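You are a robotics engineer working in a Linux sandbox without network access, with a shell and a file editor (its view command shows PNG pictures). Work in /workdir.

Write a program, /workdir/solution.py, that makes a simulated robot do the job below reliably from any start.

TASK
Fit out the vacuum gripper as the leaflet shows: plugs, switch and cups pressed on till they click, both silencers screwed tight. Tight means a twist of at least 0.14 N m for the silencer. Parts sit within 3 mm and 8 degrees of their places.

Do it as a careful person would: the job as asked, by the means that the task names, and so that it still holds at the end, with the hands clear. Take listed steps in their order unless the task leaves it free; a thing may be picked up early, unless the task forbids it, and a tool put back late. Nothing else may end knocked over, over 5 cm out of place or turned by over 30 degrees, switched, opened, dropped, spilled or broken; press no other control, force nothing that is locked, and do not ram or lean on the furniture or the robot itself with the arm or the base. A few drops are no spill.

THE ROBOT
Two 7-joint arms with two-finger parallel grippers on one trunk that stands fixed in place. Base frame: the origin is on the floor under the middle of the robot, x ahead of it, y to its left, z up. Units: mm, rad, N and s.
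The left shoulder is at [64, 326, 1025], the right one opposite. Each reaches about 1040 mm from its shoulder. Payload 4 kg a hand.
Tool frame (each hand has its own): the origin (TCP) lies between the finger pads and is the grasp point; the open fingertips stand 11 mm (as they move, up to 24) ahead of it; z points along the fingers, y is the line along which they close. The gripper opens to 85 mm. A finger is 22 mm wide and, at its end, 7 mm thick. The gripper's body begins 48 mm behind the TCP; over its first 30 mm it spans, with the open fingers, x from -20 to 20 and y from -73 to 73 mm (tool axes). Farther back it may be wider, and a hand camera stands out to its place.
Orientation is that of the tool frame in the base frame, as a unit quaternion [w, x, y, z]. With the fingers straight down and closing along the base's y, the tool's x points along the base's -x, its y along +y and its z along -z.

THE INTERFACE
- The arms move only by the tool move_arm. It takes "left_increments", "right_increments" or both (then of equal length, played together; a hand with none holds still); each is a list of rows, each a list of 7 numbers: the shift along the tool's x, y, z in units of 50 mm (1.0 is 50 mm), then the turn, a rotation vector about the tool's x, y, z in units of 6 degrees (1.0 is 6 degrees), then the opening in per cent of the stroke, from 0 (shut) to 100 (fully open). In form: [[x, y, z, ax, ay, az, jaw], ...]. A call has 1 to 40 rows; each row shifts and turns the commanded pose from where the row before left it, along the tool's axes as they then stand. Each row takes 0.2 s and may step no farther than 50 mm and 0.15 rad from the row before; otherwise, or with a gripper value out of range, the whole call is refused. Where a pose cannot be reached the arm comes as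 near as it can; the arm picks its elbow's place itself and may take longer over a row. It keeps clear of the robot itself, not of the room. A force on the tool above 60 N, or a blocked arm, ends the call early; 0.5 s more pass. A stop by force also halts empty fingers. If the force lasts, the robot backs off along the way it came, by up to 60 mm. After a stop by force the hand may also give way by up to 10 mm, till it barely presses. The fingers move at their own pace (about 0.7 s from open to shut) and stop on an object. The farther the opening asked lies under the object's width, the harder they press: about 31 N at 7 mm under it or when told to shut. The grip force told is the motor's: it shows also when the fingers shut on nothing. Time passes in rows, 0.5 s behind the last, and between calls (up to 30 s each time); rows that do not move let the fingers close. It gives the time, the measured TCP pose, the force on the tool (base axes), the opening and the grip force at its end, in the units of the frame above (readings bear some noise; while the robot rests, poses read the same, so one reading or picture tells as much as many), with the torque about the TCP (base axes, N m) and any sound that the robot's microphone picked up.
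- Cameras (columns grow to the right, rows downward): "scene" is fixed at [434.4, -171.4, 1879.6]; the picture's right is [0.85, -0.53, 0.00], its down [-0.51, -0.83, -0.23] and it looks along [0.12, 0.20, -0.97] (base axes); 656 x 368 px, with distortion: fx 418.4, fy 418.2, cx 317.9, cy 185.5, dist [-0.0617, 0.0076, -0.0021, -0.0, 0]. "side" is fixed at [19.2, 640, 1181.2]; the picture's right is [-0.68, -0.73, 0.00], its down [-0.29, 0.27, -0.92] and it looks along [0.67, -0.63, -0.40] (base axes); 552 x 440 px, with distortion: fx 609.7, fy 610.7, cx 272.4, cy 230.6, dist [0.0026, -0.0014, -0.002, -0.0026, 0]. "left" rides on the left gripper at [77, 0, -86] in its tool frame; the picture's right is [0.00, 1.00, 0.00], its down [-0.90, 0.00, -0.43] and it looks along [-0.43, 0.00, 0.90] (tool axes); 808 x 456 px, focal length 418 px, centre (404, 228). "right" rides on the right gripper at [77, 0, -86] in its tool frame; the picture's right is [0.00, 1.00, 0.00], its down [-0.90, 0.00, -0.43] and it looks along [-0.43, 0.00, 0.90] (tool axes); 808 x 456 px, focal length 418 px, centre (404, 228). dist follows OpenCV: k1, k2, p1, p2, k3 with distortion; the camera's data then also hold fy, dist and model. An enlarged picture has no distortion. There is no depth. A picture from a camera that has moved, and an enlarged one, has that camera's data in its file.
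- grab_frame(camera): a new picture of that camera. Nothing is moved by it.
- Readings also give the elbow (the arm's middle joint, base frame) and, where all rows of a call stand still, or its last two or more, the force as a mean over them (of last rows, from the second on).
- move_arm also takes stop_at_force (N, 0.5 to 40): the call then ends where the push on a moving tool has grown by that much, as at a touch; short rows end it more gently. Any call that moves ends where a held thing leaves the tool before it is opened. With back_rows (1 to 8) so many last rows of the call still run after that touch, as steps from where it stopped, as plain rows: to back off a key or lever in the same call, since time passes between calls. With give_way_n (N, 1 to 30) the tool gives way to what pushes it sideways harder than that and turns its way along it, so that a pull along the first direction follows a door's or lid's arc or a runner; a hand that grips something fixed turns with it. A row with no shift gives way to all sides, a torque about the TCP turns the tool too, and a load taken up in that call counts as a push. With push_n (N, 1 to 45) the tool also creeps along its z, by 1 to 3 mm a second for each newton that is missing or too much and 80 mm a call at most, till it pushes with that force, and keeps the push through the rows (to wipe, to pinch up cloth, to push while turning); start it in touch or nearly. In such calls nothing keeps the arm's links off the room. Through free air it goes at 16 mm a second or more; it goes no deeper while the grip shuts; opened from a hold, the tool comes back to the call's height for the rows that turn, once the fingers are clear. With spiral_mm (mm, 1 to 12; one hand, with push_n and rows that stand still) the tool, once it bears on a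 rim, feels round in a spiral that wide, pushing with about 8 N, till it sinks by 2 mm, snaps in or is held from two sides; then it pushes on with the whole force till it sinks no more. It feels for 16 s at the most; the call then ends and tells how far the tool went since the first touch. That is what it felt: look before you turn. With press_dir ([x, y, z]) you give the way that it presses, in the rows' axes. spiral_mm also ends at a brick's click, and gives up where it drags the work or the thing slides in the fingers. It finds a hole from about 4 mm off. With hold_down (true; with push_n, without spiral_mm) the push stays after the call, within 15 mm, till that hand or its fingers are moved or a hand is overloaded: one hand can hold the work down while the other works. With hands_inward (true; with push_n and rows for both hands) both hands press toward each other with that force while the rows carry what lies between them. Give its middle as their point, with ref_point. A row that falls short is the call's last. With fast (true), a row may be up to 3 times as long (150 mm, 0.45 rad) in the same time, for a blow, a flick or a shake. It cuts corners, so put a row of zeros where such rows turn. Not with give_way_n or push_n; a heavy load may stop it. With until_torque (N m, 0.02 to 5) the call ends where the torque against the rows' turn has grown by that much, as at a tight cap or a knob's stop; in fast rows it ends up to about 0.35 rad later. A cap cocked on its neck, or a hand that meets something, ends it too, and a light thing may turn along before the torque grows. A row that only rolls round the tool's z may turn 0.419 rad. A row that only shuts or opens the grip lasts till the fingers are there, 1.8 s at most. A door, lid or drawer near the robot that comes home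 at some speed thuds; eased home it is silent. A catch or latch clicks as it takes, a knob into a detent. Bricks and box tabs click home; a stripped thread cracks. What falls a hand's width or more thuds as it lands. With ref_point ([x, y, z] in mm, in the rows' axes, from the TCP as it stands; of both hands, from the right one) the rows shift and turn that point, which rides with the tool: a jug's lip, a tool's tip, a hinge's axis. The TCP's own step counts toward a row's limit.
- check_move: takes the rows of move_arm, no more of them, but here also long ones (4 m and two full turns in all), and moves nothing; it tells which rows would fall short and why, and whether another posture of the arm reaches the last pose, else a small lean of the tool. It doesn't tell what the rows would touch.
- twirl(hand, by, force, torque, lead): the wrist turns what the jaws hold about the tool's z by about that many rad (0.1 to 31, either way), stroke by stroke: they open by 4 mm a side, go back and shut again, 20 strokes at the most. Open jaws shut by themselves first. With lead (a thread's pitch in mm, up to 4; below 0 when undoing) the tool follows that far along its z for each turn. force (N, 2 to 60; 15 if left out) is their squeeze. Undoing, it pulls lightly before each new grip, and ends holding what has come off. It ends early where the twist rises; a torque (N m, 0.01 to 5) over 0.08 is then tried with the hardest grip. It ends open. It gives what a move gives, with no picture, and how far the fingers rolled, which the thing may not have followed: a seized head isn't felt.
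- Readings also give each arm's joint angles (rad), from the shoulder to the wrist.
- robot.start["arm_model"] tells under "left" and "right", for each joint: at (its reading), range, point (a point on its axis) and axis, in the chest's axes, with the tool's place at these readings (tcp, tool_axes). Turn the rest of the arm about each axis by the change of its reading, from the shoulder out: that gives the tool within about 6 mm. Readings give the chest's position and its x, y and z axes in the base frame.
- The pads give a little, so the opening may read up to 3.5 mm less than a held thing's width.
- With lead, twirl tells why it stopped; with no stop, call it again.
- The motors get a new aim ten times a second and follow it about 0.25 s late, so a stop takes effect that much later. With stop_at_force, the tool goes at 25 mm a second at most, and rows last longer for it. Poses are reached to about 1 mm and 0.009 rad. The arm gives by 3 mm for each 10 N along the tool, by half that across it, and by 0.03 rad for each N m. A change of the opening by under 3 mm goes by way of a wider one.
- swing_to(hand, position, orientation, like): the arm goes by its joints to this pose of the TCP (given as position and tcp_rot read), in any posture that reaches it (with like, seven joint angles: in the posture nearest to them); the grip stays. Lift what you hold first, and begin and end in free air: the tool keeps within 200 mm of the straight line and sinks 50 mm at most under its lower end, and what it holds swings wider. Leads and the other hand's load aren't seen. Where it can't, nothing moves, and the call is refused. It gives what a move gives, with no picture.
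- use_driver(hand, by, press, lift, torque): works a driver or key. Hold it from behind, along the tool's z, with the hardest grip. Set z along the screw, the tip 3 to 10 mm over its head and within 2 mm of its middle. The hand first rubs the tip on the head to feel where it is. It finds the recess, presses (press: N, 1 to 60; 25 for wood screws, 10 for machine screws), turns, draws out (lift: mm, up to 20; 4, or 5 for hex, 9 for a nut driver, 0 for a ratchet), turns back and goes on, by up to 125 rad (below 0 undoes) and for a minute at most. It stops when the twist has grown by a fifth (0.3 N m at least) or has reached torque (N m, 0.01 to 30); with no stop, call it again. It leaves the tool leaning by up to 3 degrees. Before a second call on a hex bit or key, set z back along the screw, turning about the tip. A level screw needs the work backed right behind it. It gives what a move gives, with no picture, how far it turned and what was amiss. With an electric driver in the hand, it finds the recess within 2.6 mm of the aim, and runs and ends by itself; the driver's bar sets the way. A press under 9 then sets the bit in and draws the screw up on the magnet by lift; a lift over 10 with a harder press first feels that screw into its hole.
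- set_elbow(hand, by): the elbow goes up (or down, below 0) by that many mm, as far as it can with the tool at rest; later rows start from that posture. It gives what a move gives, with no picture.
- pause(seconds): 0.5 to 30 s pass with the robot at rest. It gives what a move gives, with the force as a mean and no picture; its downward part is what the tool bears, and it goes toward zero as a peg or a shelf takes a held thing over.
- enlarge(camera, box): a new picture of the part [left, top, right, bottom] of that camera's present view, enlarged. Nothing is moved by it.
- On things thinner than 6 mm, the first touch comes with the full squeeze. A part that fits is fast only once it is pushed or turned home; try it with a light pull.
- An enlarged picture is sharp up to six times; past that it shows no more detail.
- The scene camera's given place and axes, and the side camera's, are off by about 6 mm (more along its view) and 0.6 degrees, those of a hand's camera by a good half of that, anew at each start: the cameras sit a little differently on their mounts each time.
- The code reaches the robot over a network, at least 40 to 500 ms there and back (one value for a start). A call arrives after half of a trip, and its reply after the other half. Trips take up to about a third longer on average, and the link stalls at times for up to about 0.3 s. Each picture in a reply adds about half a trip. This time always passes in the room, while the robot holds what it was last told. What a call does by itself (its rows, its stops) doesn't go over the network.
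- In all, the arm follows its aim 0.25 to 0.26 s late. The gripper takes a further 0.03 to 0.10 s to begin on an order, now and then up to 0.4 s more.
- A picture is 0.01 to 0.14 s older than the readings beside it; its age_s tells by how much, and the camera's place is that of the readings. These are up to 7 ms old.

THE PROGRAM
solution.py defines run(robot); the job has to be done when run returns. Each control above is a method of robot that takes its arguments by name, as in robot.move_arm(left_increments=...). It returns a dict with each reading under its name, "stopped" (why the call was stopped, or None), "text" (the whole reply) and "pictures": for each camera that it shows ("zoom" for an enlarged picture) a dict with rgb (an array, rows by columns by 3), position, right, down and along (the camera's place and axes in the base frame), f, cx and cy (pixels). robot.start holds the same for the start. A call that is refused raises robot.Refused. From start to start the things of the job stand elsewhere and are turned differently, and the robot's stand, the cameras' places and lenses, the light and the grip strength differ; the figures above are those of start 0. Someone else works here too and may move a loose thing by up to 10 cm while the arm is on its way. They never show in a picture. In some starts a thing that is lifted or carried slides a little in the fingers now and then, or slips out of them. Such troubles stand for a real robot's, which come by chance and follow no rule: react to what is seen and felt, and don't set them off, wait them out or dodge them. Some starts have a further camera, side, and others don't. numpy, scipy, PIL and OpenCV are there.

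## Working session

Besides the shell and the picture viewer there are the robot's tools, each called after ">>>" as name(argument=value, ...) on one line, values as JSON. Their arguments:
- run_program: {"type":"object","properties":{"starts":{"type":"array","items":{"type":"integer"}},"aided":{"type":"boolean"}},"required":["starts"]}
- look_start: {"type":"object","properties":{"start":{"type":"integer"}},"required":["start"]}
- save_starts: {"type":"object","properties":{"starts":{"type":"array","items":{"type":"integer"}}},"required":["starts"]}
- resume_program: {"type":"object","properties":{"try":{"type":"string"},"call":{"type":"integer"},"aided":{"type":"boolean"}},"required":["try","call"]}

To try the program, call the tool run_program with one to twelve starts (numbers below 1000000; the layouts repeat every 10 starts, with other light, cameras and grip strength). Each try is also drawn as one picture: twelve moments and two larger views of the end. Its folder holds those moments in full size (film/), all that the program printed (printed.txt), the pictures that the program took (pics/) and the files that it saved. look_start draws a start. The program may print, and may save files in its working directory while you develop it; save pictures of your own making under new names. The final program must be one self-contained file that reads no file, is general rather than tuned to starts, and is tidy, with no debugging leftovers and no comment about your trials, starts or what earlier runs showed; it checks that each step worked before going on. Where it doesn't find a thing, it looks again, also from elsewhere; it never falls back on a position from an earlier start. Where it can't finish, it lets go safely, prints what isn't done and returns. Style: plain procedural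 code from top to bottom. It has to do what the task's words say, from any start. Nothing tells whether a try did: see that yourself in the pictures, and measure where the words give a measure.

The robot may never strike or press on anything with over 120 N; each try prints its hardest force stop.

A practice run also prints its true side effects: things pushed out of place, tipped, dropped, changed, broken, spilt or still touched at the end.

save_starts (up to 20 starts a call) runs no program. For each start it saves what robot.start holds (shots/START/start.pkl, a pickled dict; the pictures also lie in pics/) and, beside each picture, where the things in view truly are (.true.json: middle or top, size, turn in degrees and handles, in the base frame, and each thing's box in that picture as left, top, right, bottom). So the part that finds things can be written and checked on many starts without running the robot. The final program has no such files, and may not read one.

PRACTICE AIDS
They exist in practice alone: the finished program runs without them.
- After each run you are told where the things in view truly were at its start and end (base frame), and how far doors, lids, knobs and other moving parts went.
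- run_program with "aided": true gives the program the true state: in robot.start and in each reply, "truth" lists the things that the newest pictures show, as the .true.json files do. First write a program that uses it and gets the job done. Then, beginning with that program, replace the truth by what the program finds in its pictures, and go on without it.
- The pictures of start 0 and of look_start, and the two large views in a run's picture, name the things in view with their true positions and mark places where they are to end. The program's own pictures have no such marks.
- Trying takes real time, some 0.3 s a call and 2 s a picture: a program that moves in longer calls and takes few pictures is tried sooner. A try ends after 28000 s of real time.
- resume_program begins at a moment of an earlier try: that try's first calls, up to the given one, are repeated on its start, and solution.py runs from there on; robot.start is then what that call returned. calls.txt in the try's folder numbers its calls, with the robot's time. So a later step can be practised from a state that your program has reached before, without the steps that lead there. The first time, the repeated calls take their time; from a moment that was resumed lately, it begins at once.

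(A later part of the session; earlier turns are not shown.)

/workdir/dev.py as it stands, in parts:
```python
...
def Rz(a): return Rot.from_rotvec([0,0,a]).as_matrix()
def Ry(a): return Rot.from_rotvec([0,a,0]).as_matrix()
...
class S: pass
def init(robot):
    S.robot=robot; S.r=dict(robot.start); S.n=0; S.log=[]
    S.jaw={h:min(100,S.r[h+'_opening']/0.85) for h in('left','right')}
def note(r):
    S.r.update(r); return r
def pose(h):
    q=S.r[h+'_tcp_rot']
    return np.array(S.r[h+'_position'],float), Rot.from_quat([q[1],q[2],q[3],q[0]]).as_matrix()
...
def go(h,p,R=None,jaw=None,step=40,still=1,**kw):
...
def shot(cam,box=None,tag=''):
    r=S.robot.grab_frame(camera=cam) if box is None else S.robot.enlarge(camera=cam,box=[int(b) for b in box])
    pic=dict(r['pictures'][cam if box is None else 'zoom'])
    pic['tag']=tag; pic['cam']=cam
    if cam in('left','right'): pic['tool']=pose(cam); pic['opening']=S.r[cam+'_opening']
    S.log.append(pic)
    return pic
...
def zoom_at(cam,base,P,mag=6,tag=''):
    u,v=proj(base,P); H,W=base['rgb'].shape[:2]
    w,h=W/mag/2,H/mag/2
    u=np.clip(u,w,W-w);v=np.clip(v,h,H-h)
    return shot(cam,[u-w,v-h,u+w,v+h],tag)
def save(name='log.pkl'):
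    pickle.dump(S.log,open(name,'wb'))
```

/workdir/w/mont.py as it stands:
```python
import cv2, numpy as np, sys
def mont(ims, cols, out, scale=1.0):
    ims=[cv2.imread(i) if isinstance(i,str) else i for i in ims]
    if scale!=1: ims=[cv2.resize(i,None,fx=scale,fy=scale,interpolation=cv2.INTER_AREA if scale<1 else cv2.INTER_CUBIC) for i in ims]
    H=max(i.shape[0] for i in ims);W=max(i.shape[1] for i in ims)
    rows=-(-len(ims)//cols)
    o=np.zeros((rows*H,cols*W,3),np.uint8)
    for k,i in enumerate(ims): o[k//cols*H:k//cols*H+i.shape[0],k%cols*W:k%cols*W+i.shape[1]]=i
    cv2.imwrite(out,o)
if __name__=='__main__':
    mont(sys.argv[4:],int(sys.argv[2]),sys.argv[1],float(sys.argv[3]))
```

View /workdir/w/a.png

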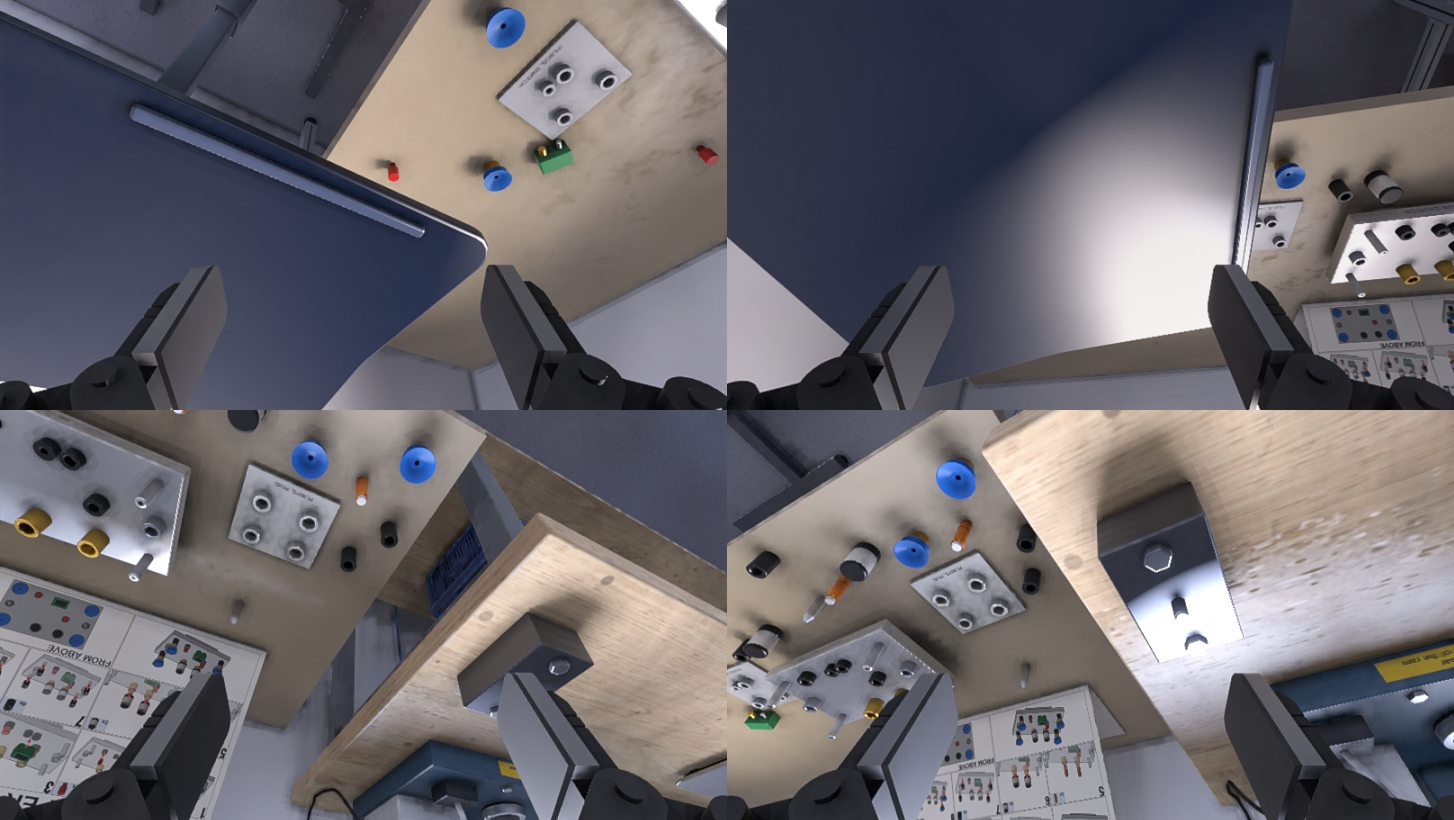

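View /workdir/runs/005_start0/film.png

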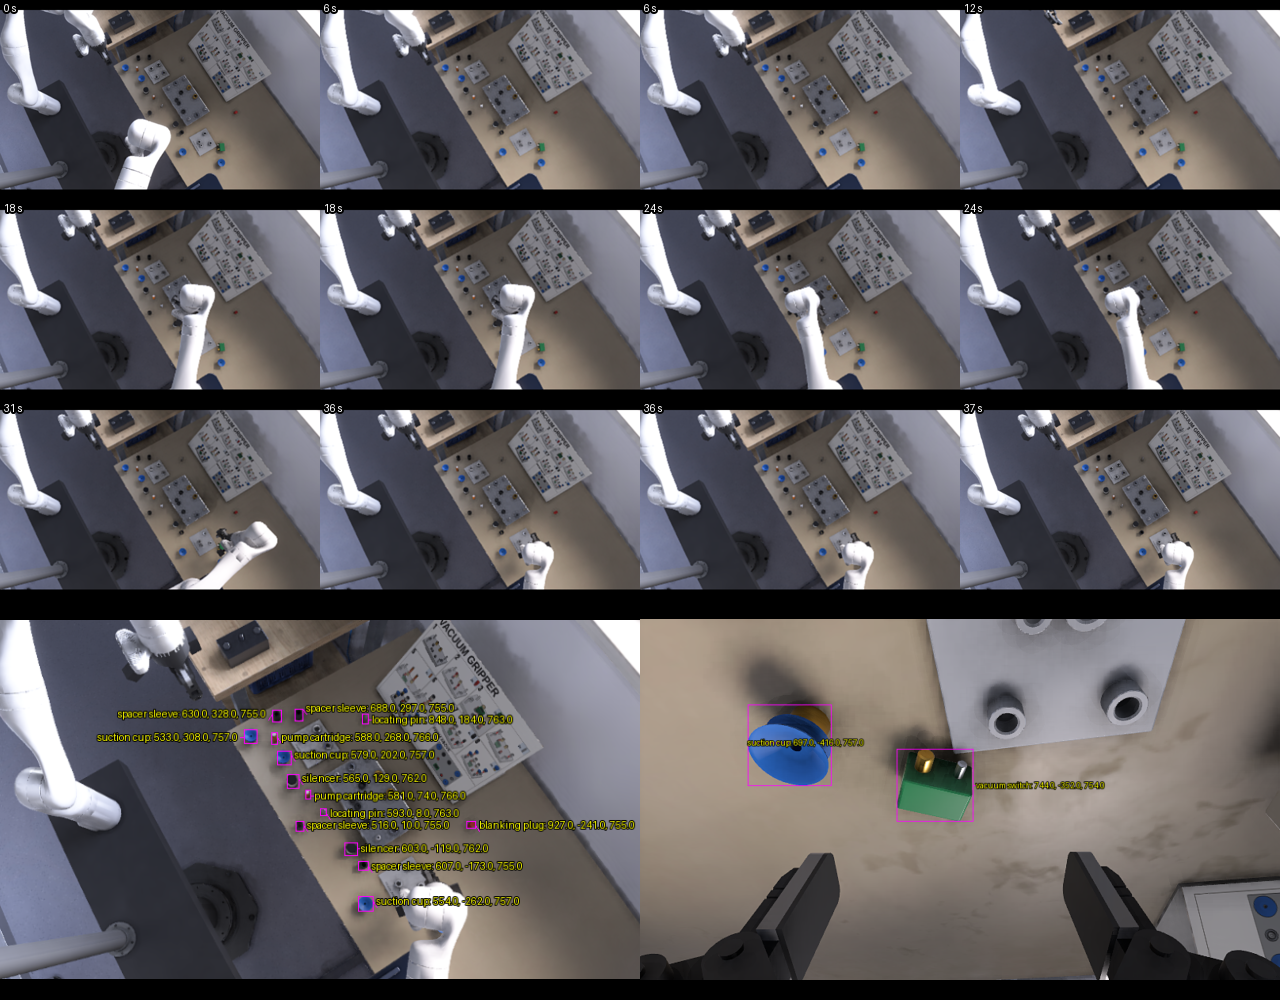

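```bash
cd /workdir; cat > w/rect.py <<'EOF'
import pickle,numpy as np,cv2,sys
sys.path.insert(0,'/workdir/w')
from mont import mont
def proj(p,P):
    d=P-p['position']; z=d@p['along']; x=d@p['right']/z; y=d@p['down']/z
    if 'dist' in p:
        k1,k2,p1,p2,k3=p['dist']; r2=x*x+y*y; g=1+k1*r2+k2*r2*r2+k3*r2**3
        x,y=x*g+2*p1*x*y+p2*(r2+2*x*x), y*g+p1*(r2+2*y*y)+2*p2*x*y
    return np.stack([p['cx']+p['f']*x,p['cy']+p.get('fy',p['f'])*y],-1)
if __name__=='__main__':
  ims=[]
  for i in range(10):
    s=pickle.load(open(f'shots/{i}/start.pkl','rb')); p=s['pictures']['scene']
    X,Y=np.meshgrid(np.arange(1300,-300,-4.),np.arange(700,-1300,-4.),indexing='ij')
    uv=proj(p,np.stack([X,Y,X*0+740],-1)).astype(np.float32)
    im=cv2.remap(p['rgb'][...,::-1],uv[...,0],uv[...,1],cv2.INTER_LINEAR).copy()
    for sy in(330,-330):
        cv2.circle(im,(int((700-sy)/4),int((1300-60)/4)),int(730/4),(0,255,0),1); cv2.circle(im,(int((700-sy)/4),int((1300-60)/4)),3,(0,255,0),-1)
    cv2.putText(im,str(i),(5,20),0,0.7,(0,255,255),2)
    ims.append(im)
  mont(ims,4,'w/a.png')
EOF
python3 w/rect.py
```

```text
(no output)
```

View /workdir/w/a.png

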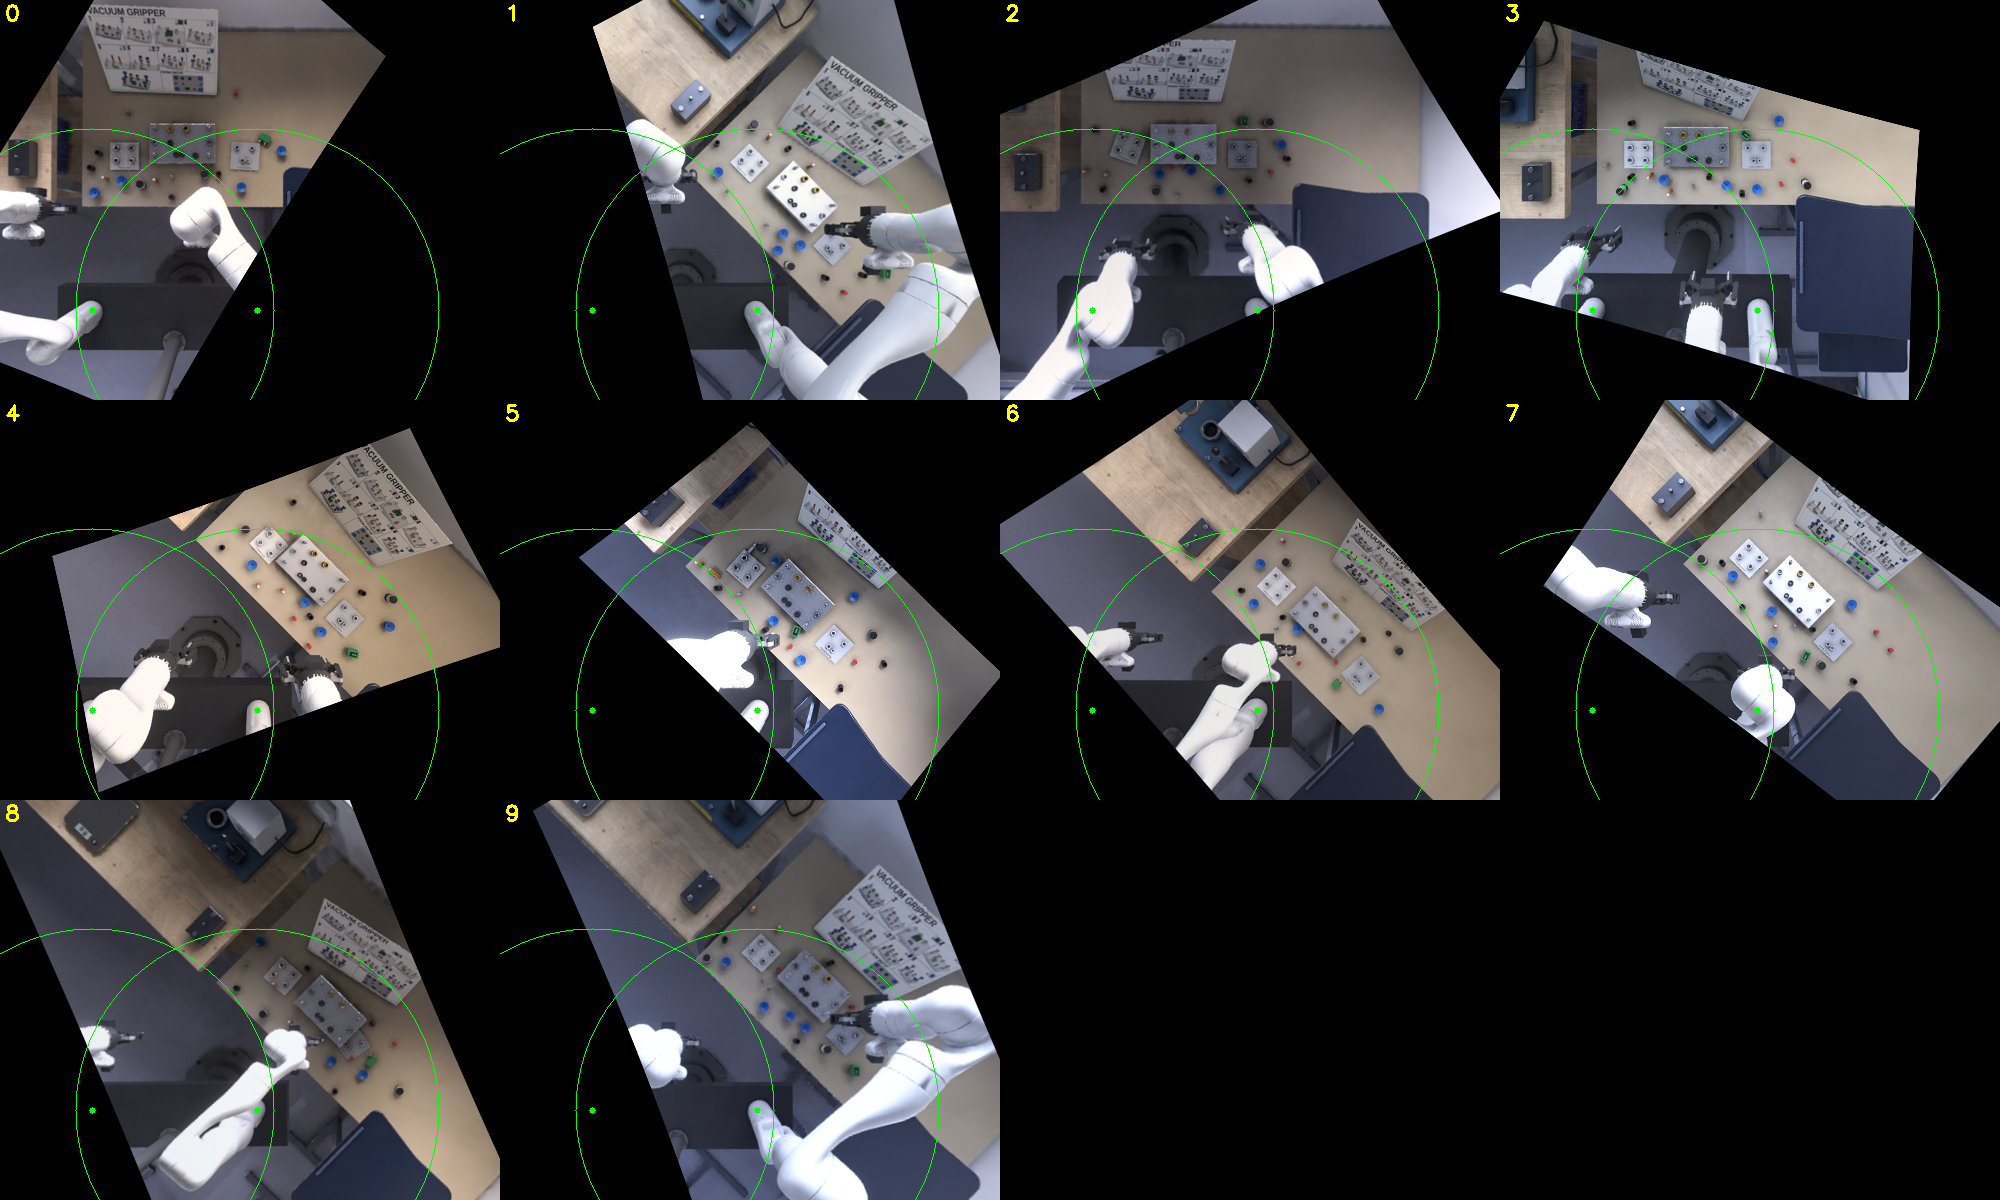

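```bash
cd /workdir; for i in 0 1 2 3 4 5 6 7 8 9; do python3 -c "
import pickle, json
s=pickle.load(open('shots/$i/start.pkl','rb'))
print($i, 'L',s['left_joint angles'], s['left_elbow'],'R', s['right_joint angles'], s['right_elbow'])
"; done; python3 w/mont.py w/a.png 2 0.9 runs/005_start0/pics/0{19,24,33,36}_zoom.png
```

```text
0 L [2.304, -0.806, 1.391, 1.644, 0.792, 1.649, 2.231] [269.0, 543.4, 1321.5] R [-0.019, 0.367, -0.703, 1.491, 0.239, 1.372, 2.443] [207.2, -338.7, 1416.5]
1 L [0.621, 0.737, -0.002, 0.723, 0.002, 1.682, 2.52] [293.8, 169.5, 1337.4] R [0.445, 0.218, 1.073, 1.468, -0.19, 1.569, -2.522] [149.9, -295.4, 1431.5]
2 L [0.105, 0.375, -0.583, 1.443, 0.206, 1.384, 2.449] [210.0, 320.6, 1417.7] R [-0.269, 0.534, -0.93, 1.377, 0.424, 1.436, 2.494] [260.0, -394.8, 1390.7]
3 L [-0.002, 0.531, -0.634, 1.285, 0.307, 1.422, 2.532] [269.6, 337.0, 1392.0] R [-0.161, 0.291, -0.778, 1.443, 0.204, 1.489, 2.529] [173.5, -356.4, 1431.4]
4 L [0.841, 0.67, 0.058, 0.78, -0.037, 1.691, 2.342] [236.6, 141.7, 1355.0] R [0.644, 0.328, 1.34, 1.457, -0.319, 1.604, -2.468] [179.9, -250.6, 1423.5]
5 L [0.909, 0.419, 0.072, 1.189, -0.03, 1.532, 2.299] [166.8, 198.2, 1409.3] R [0.691, 0.302, 1.368, 1.477, -0.295, 1.6, -2.484] [167.5, -253.9, 1424.6]
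6 L [0.691, 0.459, -0.248, 1.44, 0.115, 1.255, 2.192] [205.2, 217.8, 1404.4] R [-0.183, 0.024, 0.284, 1.782, -0.007, 1.335, -2.672] [71.6, -335.6, 1444.8]
7 L [0.84, 0.693, 0.063, 0.628, -0.042, 1.82, 2.34] [243.4, 134.5, 1349.8] R [-1.365, -0.38, -0.677, 1.899, -0.234, 1.546, -2.412] [21.6, -173.7, 1408.5]
8 L [0.929, 0.363, 0.176, 1.379, -0.063, 1.405, 2.389] [156.1, 211.7, 1419.2] R [-0.269, 0.168, 0.426, 1.749, -0.073, 1.241, -2.428] [125.7, -354.2, 1438.8]
9 L [0.977, 0.424, 0.18, 1.21, -0.073, 1.513, 2.332] [163.7, 186.1, 1408.6] R [0.241, 0.298, 0.979, 1.36, -0.248, 1.609, -2.435] [188.3, -305.5, 1425.2]
```

View /workdir/w/a.png

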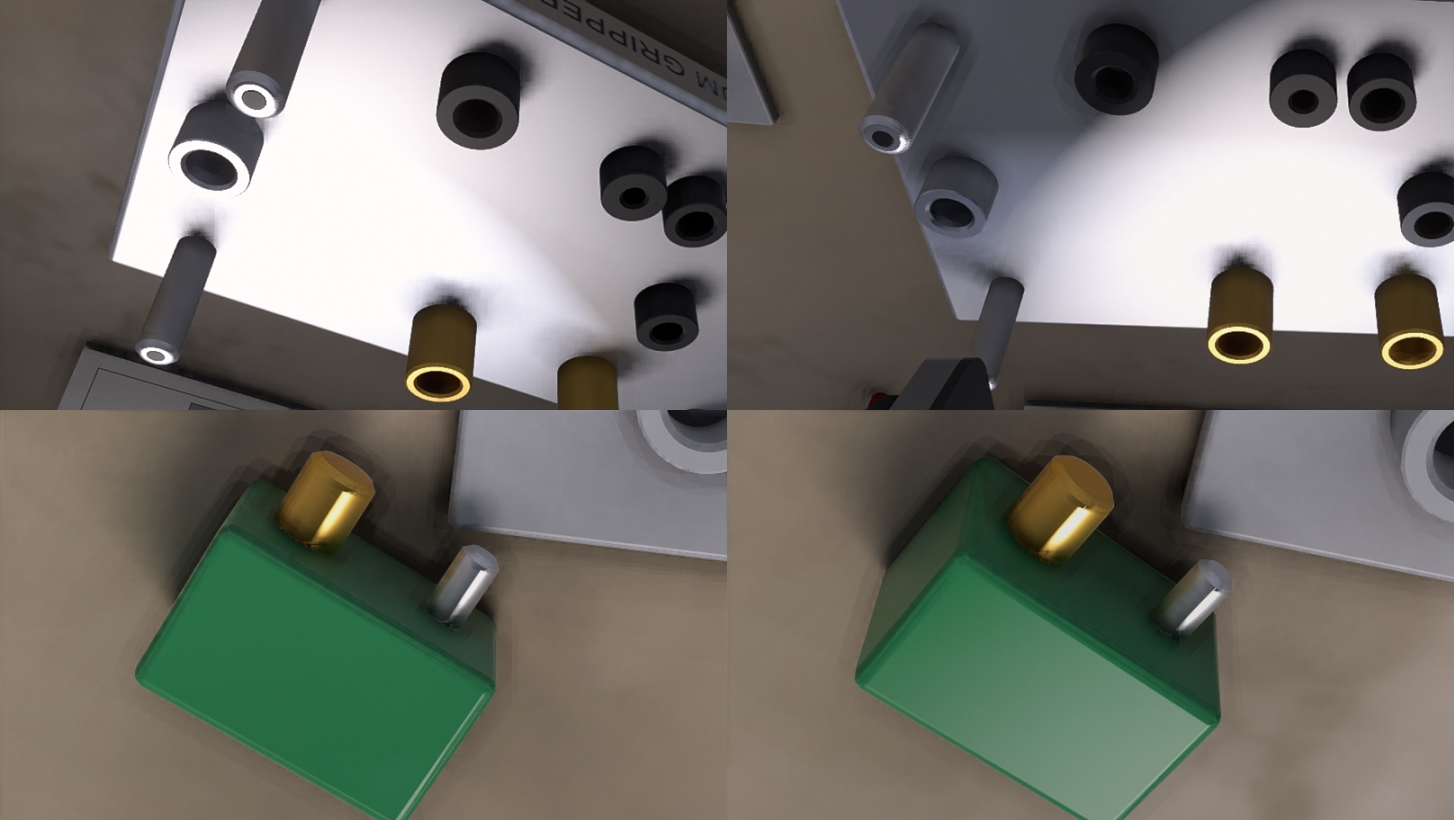

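```bash
cd /workdir; cat >> dev.py <<'EOF'
def fk(h,q):
    m=S.model[h]; R=np.eye(3); t=np.zeros(3); pts=[]; axes=[]
    for a,p,d in zip(np.array(m['axis']),np.array(m['point']),np.array(q)-m['at']):
        pts.append(R@p+t); axes.append(R@a)
        E=Rot.from_rotvec(a/np.linalg.norm(a)*d).as_matrix()
        t=t+R@(p-E@p); R=R@E
    c=np.array([0,0,1025.])
    return R@np.array(m['tcp'])+t+c, R@np.array(m['tool_axes']).T, np.array(pts)+c, np.array(axes)
def ik(h,p,R):
    sg=1 if h=='right' else -1
    s=np.array([60,-330*sg,1025.]); w=np.array(p)-309.5*R[:,2]-s
    d=np.linalg.norm(w); A,B=420.8,314.4
    az=np.arctan2(w[1],w[0])
    q4=np.arccos(np.clip((d*d-A*A-B*B)/(2*A*B),-1,1))
    q2=np.arccos(w[2]/d)-np.arctan2(B*np.sin(q4),A+B*np.cos(q4))
    M=(Rz(az)@Ry(q2+q4)).T@R
    q6=np.arccos(np.clip(M[2,2],-1,1)); q5=np.arctan2(M[1,2],M[0,2]); q7=np.arctan2(M[2,1],-M[2,0])
    return np.array([sg*az,q2,0,q4,-sg*q5,q6,q7])
EOF
python3 - <<'EOF'
import sys; sys.path.insert(0,'/workdir')
from dev import *
np.set_printoptions(precision=3,suppress=True,linewidth=150)
for i in (0,1):
  s=pickle.load(open(f'/workdir/shots/{i}/start.pkl','rb')); S.model=s['arm_model']
  for h in('left','right'):
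    p,R,pts,ax=fk(h,np.zeros(7)); print(h,p,'\n',R,'\n',np.hstack([pts,ax]))
    q=np.array([0.3,0.6,0,1.2,0.2,1.1,0.5]); p,R,_,_=fk(h,q); print(ik(h,p,R))
EOF
```

```text
left [  60.181  328.675 2069.555] 
 [[-1. -0.  0.]
 [ 0. -1.  0.]
 [ 0.  0.  1.]] 
 [[  60.     330.     896.6      0.       0.      -1.   ]
 [  59.996  335.381 1025.      -0.       1.       0.   ]
 [  60.018  341.708 1235.414    0.       0.       1.   ]
 [  60.096  335.407 1445.725   -0.       1.      -0.   ]
 [  60.067  328.966 1654.079    0.       0.       1.   ]
 [  60.159  328.794 1760.055    0.       1.      -0.   ]
 [  60.175  328.69  1927.455    0.       0.       1.   ]]
[ 0.302  0.6    0.     1.201  0.201  1.1   -2.644]
right [  60.066 -328.669 2069.6  ] 
 [[-1.  0.  0.]
 [-0. -1. -0.]
 [ 0. -0.  1.]] 
 [[  60.    -330.     896.6      0.       0.       1.   ]
 [  60.007 -335.401 1025.       0.       1.       0.   ]
 [  60.035 -341.706 1235.426   -0.      -0.      -1.   ]
 [  60.003 -335.356 1445.752    0.       1.      -0.   ]
 [  60.012 -328.978 1654.171    0.      -0.      -1.   ]
 [  60.036 -328.796 1760.1     -0.       1.       0.   ]
 [  60.067 -328.636 1927.5     -0.       0.      -1.   ]]
[0.302 0.6   0.    1.201 0.201 1.1   2.644]
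left [  60.009  328.613 2069.655] 
 [[-1.  0.  0.]
 [-0. -1. -0.]
 [ 0. -0.  1.]] 
 [[  60.     330.     896.6      0.       0.      -1.   ]
 [  59.963  335.382 1025.      -0.       1.       0.   ]
 [  59.943  341.767 1235.361   -0.      -0.       1.   ]
 [  59.955  335.388 1445.74    -0.       1.       0.   ]
 [  59.934  328.95  1654.175    0.      -0.       1.   ]
 [  59.967  328.774 1760.155   -0.       1.       0.   ]
 [  60.019  328.632 1927.555    0.      -0.       1.   ]]
[ 0.302  0.6    0.     1.201  0.201  1.1   -2.644]
right [  59.955 -328.652 2069.632] 
 [[-1.  0. -0.]
 [-0. -1. -0.]
 [-0. -0.  1.]] 
 [[  60.    -330.     896.6      0.       0.       1.   ]
 [  59.968 -335.413 1025.      -0.       1.       0.   ]
 [  60.021 -341.799 1235.374    0.      -0.      -1.   ]
 [  59.954 -335.393 1445.745   -0.       1.      -0.   ]
 [  59.874 -329.041 1654.137    0.       0.      -1.   ]
 [  59.936 -328.871 1760.132   -0.       1.       0.   ]
 [  59.964 -328.678 1927.532    0.       0.      -1.   ]]
[0.302 0.6   0.    1.201 0.201 1.1   2.644]
```

```bash
cd /workdir; sed -i 's/q7=np.arctan2(M\[2,1\],-M\[2,0\])/q7=-sg*np.arctan2(-M[2,1],M[2,0])/' dev.py; sed -i "s/S.robot=robot;/S.robot=robot; S.model=robot.start.get('arm_model');/" dev.py
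cat >> dev.py <<'EOF'
def quat(R):
    x,y,z,w=Rot.from_matrix(R).as_quat(); return [float(w),float(x),float(y),float(z)]
def swing(h,p,R):
    q=ik(h,p,R)
    try:
        r=note(S.robot.swing_to(hand=h,position=[float(v) for v in p],orientation=quat(R),like=[float(v) for v in q]))
    except S.robot.Refused as e:
        print('swing refused',e); return
    p1,R1=pose(h)
    print('swing',h,np.round(p,1),'err',np.round(p1-p,1),np.round(Rot.from_matrix(R.T@R1).as_rotvec(),4),'stop',r['stopped'],'t',r['t'],'q',r[h+'_joint angles'],'like',np.round(q,2))
    return r
def TR(yaw,tilt=0):
    # tool x (camera side) toward yaw; tilt>0 leans the fingers toward the camera side
    return Rz(yaw)@np.diag([1.,-1,-1])@Ry(tilt)
def camgo(h,target,R,dist,sw=False):
    cam=np.array(target)-R@np.array([-0.43,0,0.903])*dist
    p=cam-R@np.array([77,0,-86.])
    if sw: swing(h,p,R)
    else: go(h,p,R,still=3)
    print('   ik',np.round(ik(h,p,R),2))
    return shot(h)
EOF
cat > ex.py <<'EOF'
def run(robot):
    init(robot)
    d=np.radians
    az=lambda p,h='right': np.arctan2(p[1]-(330 if h=='left' else -330),p[0]-60)
    swing('left',[400,400,1100],TR(0))
    swing('right',[450,-350,1050],TR(0))
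    B=np.array([530,-480,795.])
    h='right'
    for yaw,tilt,dist in ((-45,25,260),(45,25,230),(-135,25,230),(-45,-5,230),(-45,50,230),(45,0,230),(-135,0,230),(100,10,230)):
        b=camgo(h,B,TR(d(yaw),d(tilt)),dist)
        b=shot(h)
        for s in(-1,1):
            zoom_at(h,b,B+s*60*np.array([.707,.707,0]),2.2)
    p0,R0=pose(h)
    for k in range(4):
        for sg in (1,-1):
            r=note(robot.move_arm(right_increments=[[sg*.5,0,0,0,0,0,100]]*3)); print(np.round(pose(h)[0]-p0,1),r['t'],r['right_tcp_rot'])
            r=note(robot.move_arm(right_increments=[[0,0,0,0,0,0,100]]*1)); print('   ',np.round(pose(h)[0]-p0,1),r['t'],r['right_tcp_rot'])
            r=note(robot.pause(seconds=1)); print('   ',np.round(pose(h)[0]-p0,1),r['t'],r['right_tcp_rot'])
    save()
EOF
cat dev.py ex.py > solution.py
```

```text
(no output)
```

>>> run_program(starts=[7])

```text
start 7: the program ran to its end; ended at 108 s after 66 calls; force stops 0; side effects: none; picture: runs/006_start7/film.png
truly, at the start (base frame, mm): spacer sleeve middle [637.0, -200.0, 755.0], turned 45.0 degrees; spacer sleeve middle [465.0, -279.0, 755.0], turned 9.0 degrees; spacer sleeve middle [376.0, -555.0, 755.0], turned -179.0 degrees; spacer sleeve middle [173.0, -715.0, 755.0], turned -156.0 degrees; pump cartridge middle [599.0, -374.0, 766.0], turned 159.0 degrees; locating pin middle [391.0, -484.0, 763.0], turned 117.0 degrees; pump cartridge middle [390.0, -409.0, 766.0], turned -23.0 degrees; locating pin middle [826.0, -350.0, 763.0], turned -10.0 degrees; suction cup middle [446.0, -395.0, 757.0], turned -123.0 degrees; suction cup middle [583.0, -244.0, 757.0], turned 123.0 degrees; suction cup middle [472.0, -704.0, 757.0], turned -11.0 degrees; suction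 cup middle [328.0, -398.0, 757.0], turned -80.0 degrees; silencer middle [646.0, -125.0, 762.0], turned 117.0 degrees; blanking plug middle [366.0, -803.0, 755.0], turned -42.0 degrees; silencer middle [237.0, -587.0, 762.0], turned -46.0 degrees; blanking plug middle [295.0, -859.0, 755.0], turned 145.0 degrees
truly, at the end (base frame, mm): spacer sleeve middle [637.0, -200.0, 755.0], turned 45.0 degrees; spacer sleeve middle [465.0, -279.0, 755.0], turned 9.0 degrees; spacer sleeve middle [376.0, -555.0, 755.0], turned -179.0 degrees; spacer sleeve middle [173.0, -715.0, 755.0], turned -156.0 degrees; pump cartridge middle [599.0, -374.0, 766.0], turned 159.0 degrees; locating pin middle [391.0, -484.0, 763.0], turned 117.0 degrees; pump cartridge middle [390.0, -409.0, 766.0], turned -23.0 degrees; locating pin middle [826.0, -350.0, 763.0], turned -10.0 degrees; suction cup middle [446.0, -395.0, 757.0], turned -123.0 degrees; suction cup middle [583.0, -244.0, 757.0], turned 123.0 degrees; suction cup middle [472.0, -704.0, 757.0], turned -11.0 degrees; suction cup middle [328.0, -398.0, 757.0], turned -80.0 degrees; silencer middle [646.0, -125.0, 762.0], turned 117.0 degrees; blanking plug middle [366.0, -803.0, 755.0], turned -42.0 degrees; silencer middle [237.0, -587.0, 762.0], turned -46.0 degrees; blanking plug middle [295.0, -859.0, 755.0], turned 145.0 degrees
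.46 -2.38]
go right [ 552.9 -502.9  914.3] err [1.1 0.5 1.1] [-0.0006  0.0074 -0.0006] F [-0.3, -0.8, 0.2] open 85.1 0.1 stop None t 40.0 q [-0.215, 0.672, 0.253, 1.342, -0.195, 1.227, -0.288]
   ik [-0.36  0.67  0.    1.33 -0.04  1.22 -0.41]
go right [ 474. -424.  890.] err [ 0.4 -0.8 -1.1] [-0.0003 -0.0033 -0.0032] F [-0.3, 0.8, 1.1] open 85.1 0.0 stop None t 45.6 q [1.066, 0.752, 1.152, 2.485, -0.152, -0.251, -0.864]
   ik [ 0.29  0.48  0.    2.46  1.9   0.79 -2.9 ]
go right [ 545.5 -464.5  916.7] err [ 0.1 -0.3 -0.2] [0.0011 0.0026 0.004 ] F [0.7, -0.7, -0.3] open 85.1 0.1 stop None t 52.7 q [-0.59, 0.639, -0.529, 1.487, 0.339, 1.107, 0.778]
   ik [-0.27  0.57  0.    1.5  -0.    1.07  1.06]
go right [ 514.5 -495.5  916.7] err [-1.4  0.3  0.8] [-0.0026  0.0011 -0.005 ] F [-0.2, 0.3, 0.1] open 85.1 0.0 stop None t 61.5 q [-0.162, 0.536, 0.29, 1.585, -0.168, 1.049, -1.852]
   ik [-0.35  0.53  0.    1.58 -0.    1.03 -2.01]
go right [ 529.9 -479.6  918.6] err [-0.8 -1.3 -0. ] [ 0.0162 -0.0118 -0.185 ] F [0.0, 0.0, -1.1] open 85.1 0.2 stop None t 68.3 q [0.255, 1.299, 1.871, 1.464, -1.321, 2.049, -3.061]
   ik [-0.4   0.61  0.    1.44 -0.16  1.19  2.21]
[-26.6  68.5  11.6] 72.4 [-0.06, 0.567, 0.82, 0.052]
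    [-26.5  68.   11.6] 73.5 [-0.062, 0.566, 0.82, 0.052]
    [-26.5  68.   11.5] 75.5 [-0.062, 0.566, 0.82, 0.052]
[-1.6 -1.6 -0.8] 77.0 [-0.064, 0.567, 0.819, 0.053]
    [-1.6 -1.2 -0.7] 78.2 [-0.062, 0.567, 0.82, 0.052]
    [-1.6 -1.2 -0.7] 80.1 [-0.062, 0.567, 0.82, 0.052]
[-26.2  67.4  13.3] 81.6 [-0.061, 0.566, 0.82, 0.052]
    [-26.3  67.2  12.3] 82.8 [-0.062, 0.567, 0.82, 0.052]
    [-26.3  67.2  12.3] 84.7 [-0.062, 0.567, 0.82, 0.052]
[-0.7 -1.4  1. ] 86.2 [-0.064, 0.566, 0.82, 0.053]
    [-0.8 -1.1  1. ] 87.3 [-0.062, 0.567, 0.82, 0.053]
    [-0.8 -1.1  1. ] 89.2 [-0.062, 0.567, 0.82, 0.053]
[-26.1  69.5  11.9] 90.8 [-0.06, 0.567, 0.82, 0.052]
    [-26.   69.   11.6] 91.9 [-0.062, 0.566, 0.82, 0.052]
    [-26.   69.   11.6] 93.9 [-0.062, 0.566, 0.82, 0.052]
[-1.   0.   0.5] 95.4 [-0.064, 0.566, 0.82, 0.053]
    [-0.7  0.3  0.9] 96.5 [-0.062, 0.567, 0.819, 0.053]
    [-0.7  0.4  0.8] 98.5 [-0.062, 0.567, 0.819, 0.053]
[-27.   68.5  11.4] 100.1 [-0.06, 0.567, 0.82, 0.052]
    [-26.8  67.9  11.2] 101.2 [-0.062, 0.567, 0.82, 0.052]
    [-26.8  67.9  11.2] 103.2 [-0.062, 0.567, 0.82, 0.052]
[-0.9 -0.6 -0.7] 104.7 [-0.064, 0.566, 0.82, 0.053]
    [-1.  -0.3 -0.4] 105.8 [-0.062, 0.567, 0.82, 0.053]
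    [-1.  -0.3 -0.4] 107.8 [-0.062, 0.567, 0.82, 0.053]
```

```bash
cd /workdir; head -12 runs/006_start7/printed.txt; cat runs/006_start7/calls.txt | head -20; python3 - <<'EOF'
import pickle,numpy as np,sys
sys.path.insert(0,'w')
from mont import mont
L=pickle.load(open('runs/006_start7/log.pkl','rb'))
for p in L[0::4]+L[1:8]:
    t,R=p['tool']; print(np.round(R.T@(p['position']-t),2), np.round(R.T@p['along'],4),np.round(R.T@p['right'],4),p['position'],p['age_s'])
mont([p['rgb'][...,::-1] for p in L[0::4]],3,'w/a.png',0.66)
EOF
```

```text
swing left [ 400  400 1100] err [ 0.1  0.4 -0.3] [-0.004 -0.002 -0.002] stop None t 7.2 q [-0.093, 0.082, 0.129, 1.6, -0.014, 1.461, 0.223] like [-0.2   0.08  0.    1.6   0.    1.46  0.2 ]
swing right [ 450 -350 1050] err [ 0.   0.  -0.3] [0.002 0.    0.   ] stop None t 15.4 q [-0.091, 0.208, -0.042, 1.613, 0.007, 1.321, 0.047] like [-0.05  0.21  0.    1.61 -0.    1.32  0.05]
go right [ 507.8 -457.8  944.5] err [0.7 1.1 0.6] [ 0.0025  0.0013 -0.0006] F [0.6, -0.1, 0.9] open 85.1 0.1 stop None t 18.3 q [0.138, 0.284, 0.297, 2.0, 0.347, 0.543, -0.92]
   ik [-0.1   0.28  0.    1.99  0.51  0.58 -1.08]
go right [ 507.7 -502.3  914.5] err [-0.2 -1.4 -0.3] [-0.0054 -0.002  -0.    ] F [-0.1, -0.3, -0.1] open 85.1 0.1 stop None t 24.8 q [-1.257, 0.724, -0.995, 1.744, 0.257, 0.799, 1.066]
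   ik [-0.64  0.5   0.    1.76 -0.56  0.9   1.79]
go right [ 552.3 -457.7  914.5] err [-1.8 -0.1 -0.7] [-0.0087  0.0009 -0.0007] F [-0.6, -0.7, 0.0] open 85.1 0.1 stop None t 33.5 q [0.316, 0.887, 0.81, 1.22, -0.209, 1.445, -1.97]
   ik [-0.06  0.79  0.    1.2   0.32  1.46 -2.38]
go right [ 552.9 -502.9  914.3] err [1.1 0.5 1.1] [-0.0006  0.0074 -0.0006] F [-0.3, -0.8, 0.2] open 85.1 0.1 stop None t 40.0 q [-0.215, 0.672, 0.253, 1.342, -0.195, 1.227, -0.288]
   ik [-0.36  0.67  0.    1.33 -0.04  1.22 -0.41]
go right [ 474. -424.  890.] err [ 0.4 -0.8 -1.1] [-0.0003 -0.0033 -0.0032] F [-0.3, 0.8, 1.1] open 85.1 0.0 stop None t 45.6 q [1.066, 0.752, 1.152, 2.485, -0.152, -0.251, -0.864]
   ik [ 0.29  0.48  0.    2.46  1.9   0.79 -2.9 ]
1 7.2 s swing_to
2 15.4 s swing_to
3 18.3 s move_arm
4 18.7 s grab_frame
5 19.4 s grab_frame
6 20.0 s enlarge
7 20.6 s enlarge
8 24.8 s move_arm
9 25.2 s grab_frame
10 25.9 s grab_frame
11 26.5 s enlarge
12 27.2 s enlarge
13 33.5 s move_arm
14 34.0 s grab_frame
15 34.6 s grab_frame
16 35.2 s enlarge
17 35.9 s enlarge
18 40.0 s move_arm
19 40.4 s grab_frame
20 41.0 s grab_frame
[ 77.83  -0.59 -86.24] [-0.4309  0.0026  0.9024] [-1.0e-04  1.0e+00 -2.8e-03] [ 532.8 -480.4 1056.2] 0.033
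[ 77.59   0.75 -86.25] [-4.322e-01 -8.000e-04  9.018e-01] [-2.2e-03  1.0e+00 -3.0e-04] [ 531.8 -479.8 1025.1] 0.03
[ 76.6   -0.75 -86.73] [-0.4287 -0.      0.9034] [2.e-04 1.e+00 0.e+00] [ 528.5 -482.  1024.8] 0.034
[ 77.59  -0.68 -86.17] [-0.4312  0.0025  0.9022] [-6.e-04  1.e+00 -3.e-03] [ 614.1 -561.4  995.1] 0.014
[ 77.48  -0.79 -85.72] [-0.431   0.0035  0.9023] [ 4.0e-04  1.0e+00 -3.7e-03] [ 464.2 -413.1 1003.4] 0.047
[ 77.02   0.87 -86.6 ] [-4.312e-01 -4.000e-04  9.023e-01] [-8.000e-04  9.999e-01  1.000e-04] [ 600.8 -411.4 1003.3] 0.027
[ 76.25  -0.6  -86.42] [-4.277e-01 -5.000e-04  9.040e-01] [-1.7e-03  1.0e+00 -3.0e-04] [ 460.1 -549.9 1004. ] 0.031
[ 76.21   0.49 -86.28] [-0.4292 -0.0018  0.9033] [-2.2000e-03  1.0001e+00  1.0000e-03] [ 506.6 -423.8 1016. ] 0.04
[ 77.83  -0.59 -86.24] [-0.431   0.0027  0.9024] [-1.0e-04  1.0e+00 -2.9e-03] [ 532.8 -480.4 1056.2] 0.042
[ 77.79  -0.59 -86.15] [-0.431   0.0027  0.9024] [-1.0e-04  1.0e+00 -2.9e-03] [ 532.8 -480.4 1056.1] 0.032
[ 77.83  -0.59 -86.24] [-0.431   0.0027  0.9024] [-1.0e-04  1.0e+00 -2.9e-03] [ 532.8 -480.4 1056.2] 0.042
[ 77.59   0.75 -86.25] [-4.322e-01 -8.000e-04  9.018e-01] [-2.2e-03  1.0e+00 -3.0e-04] [ 531.8 -479.8 1025.1] 0.03
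[ 77.63   0.75 -86.35] [-4.322e-01 -8.000e-04  9.018e-01] [-2.2e-03  1.0e+00 -3.0e-04] [ 531.8 -479.8 1025.2] 0.04
[ 77.59   0.75 -86.25] [-4.322e-01 -8.000e-04  9.018e-01] [-2.3e-03  1.0e+00 -2.0e-04] [ 531.8 -479.8 1025.1] 0.029
[ 77.59   0.75 -86.25] [-4.322e-01 -8.000e-04  9.018e-01] [-2.3e-03  1.0e+00 -2.0e-04] [ 531.8 -479.8 1025.1] 0.036
```

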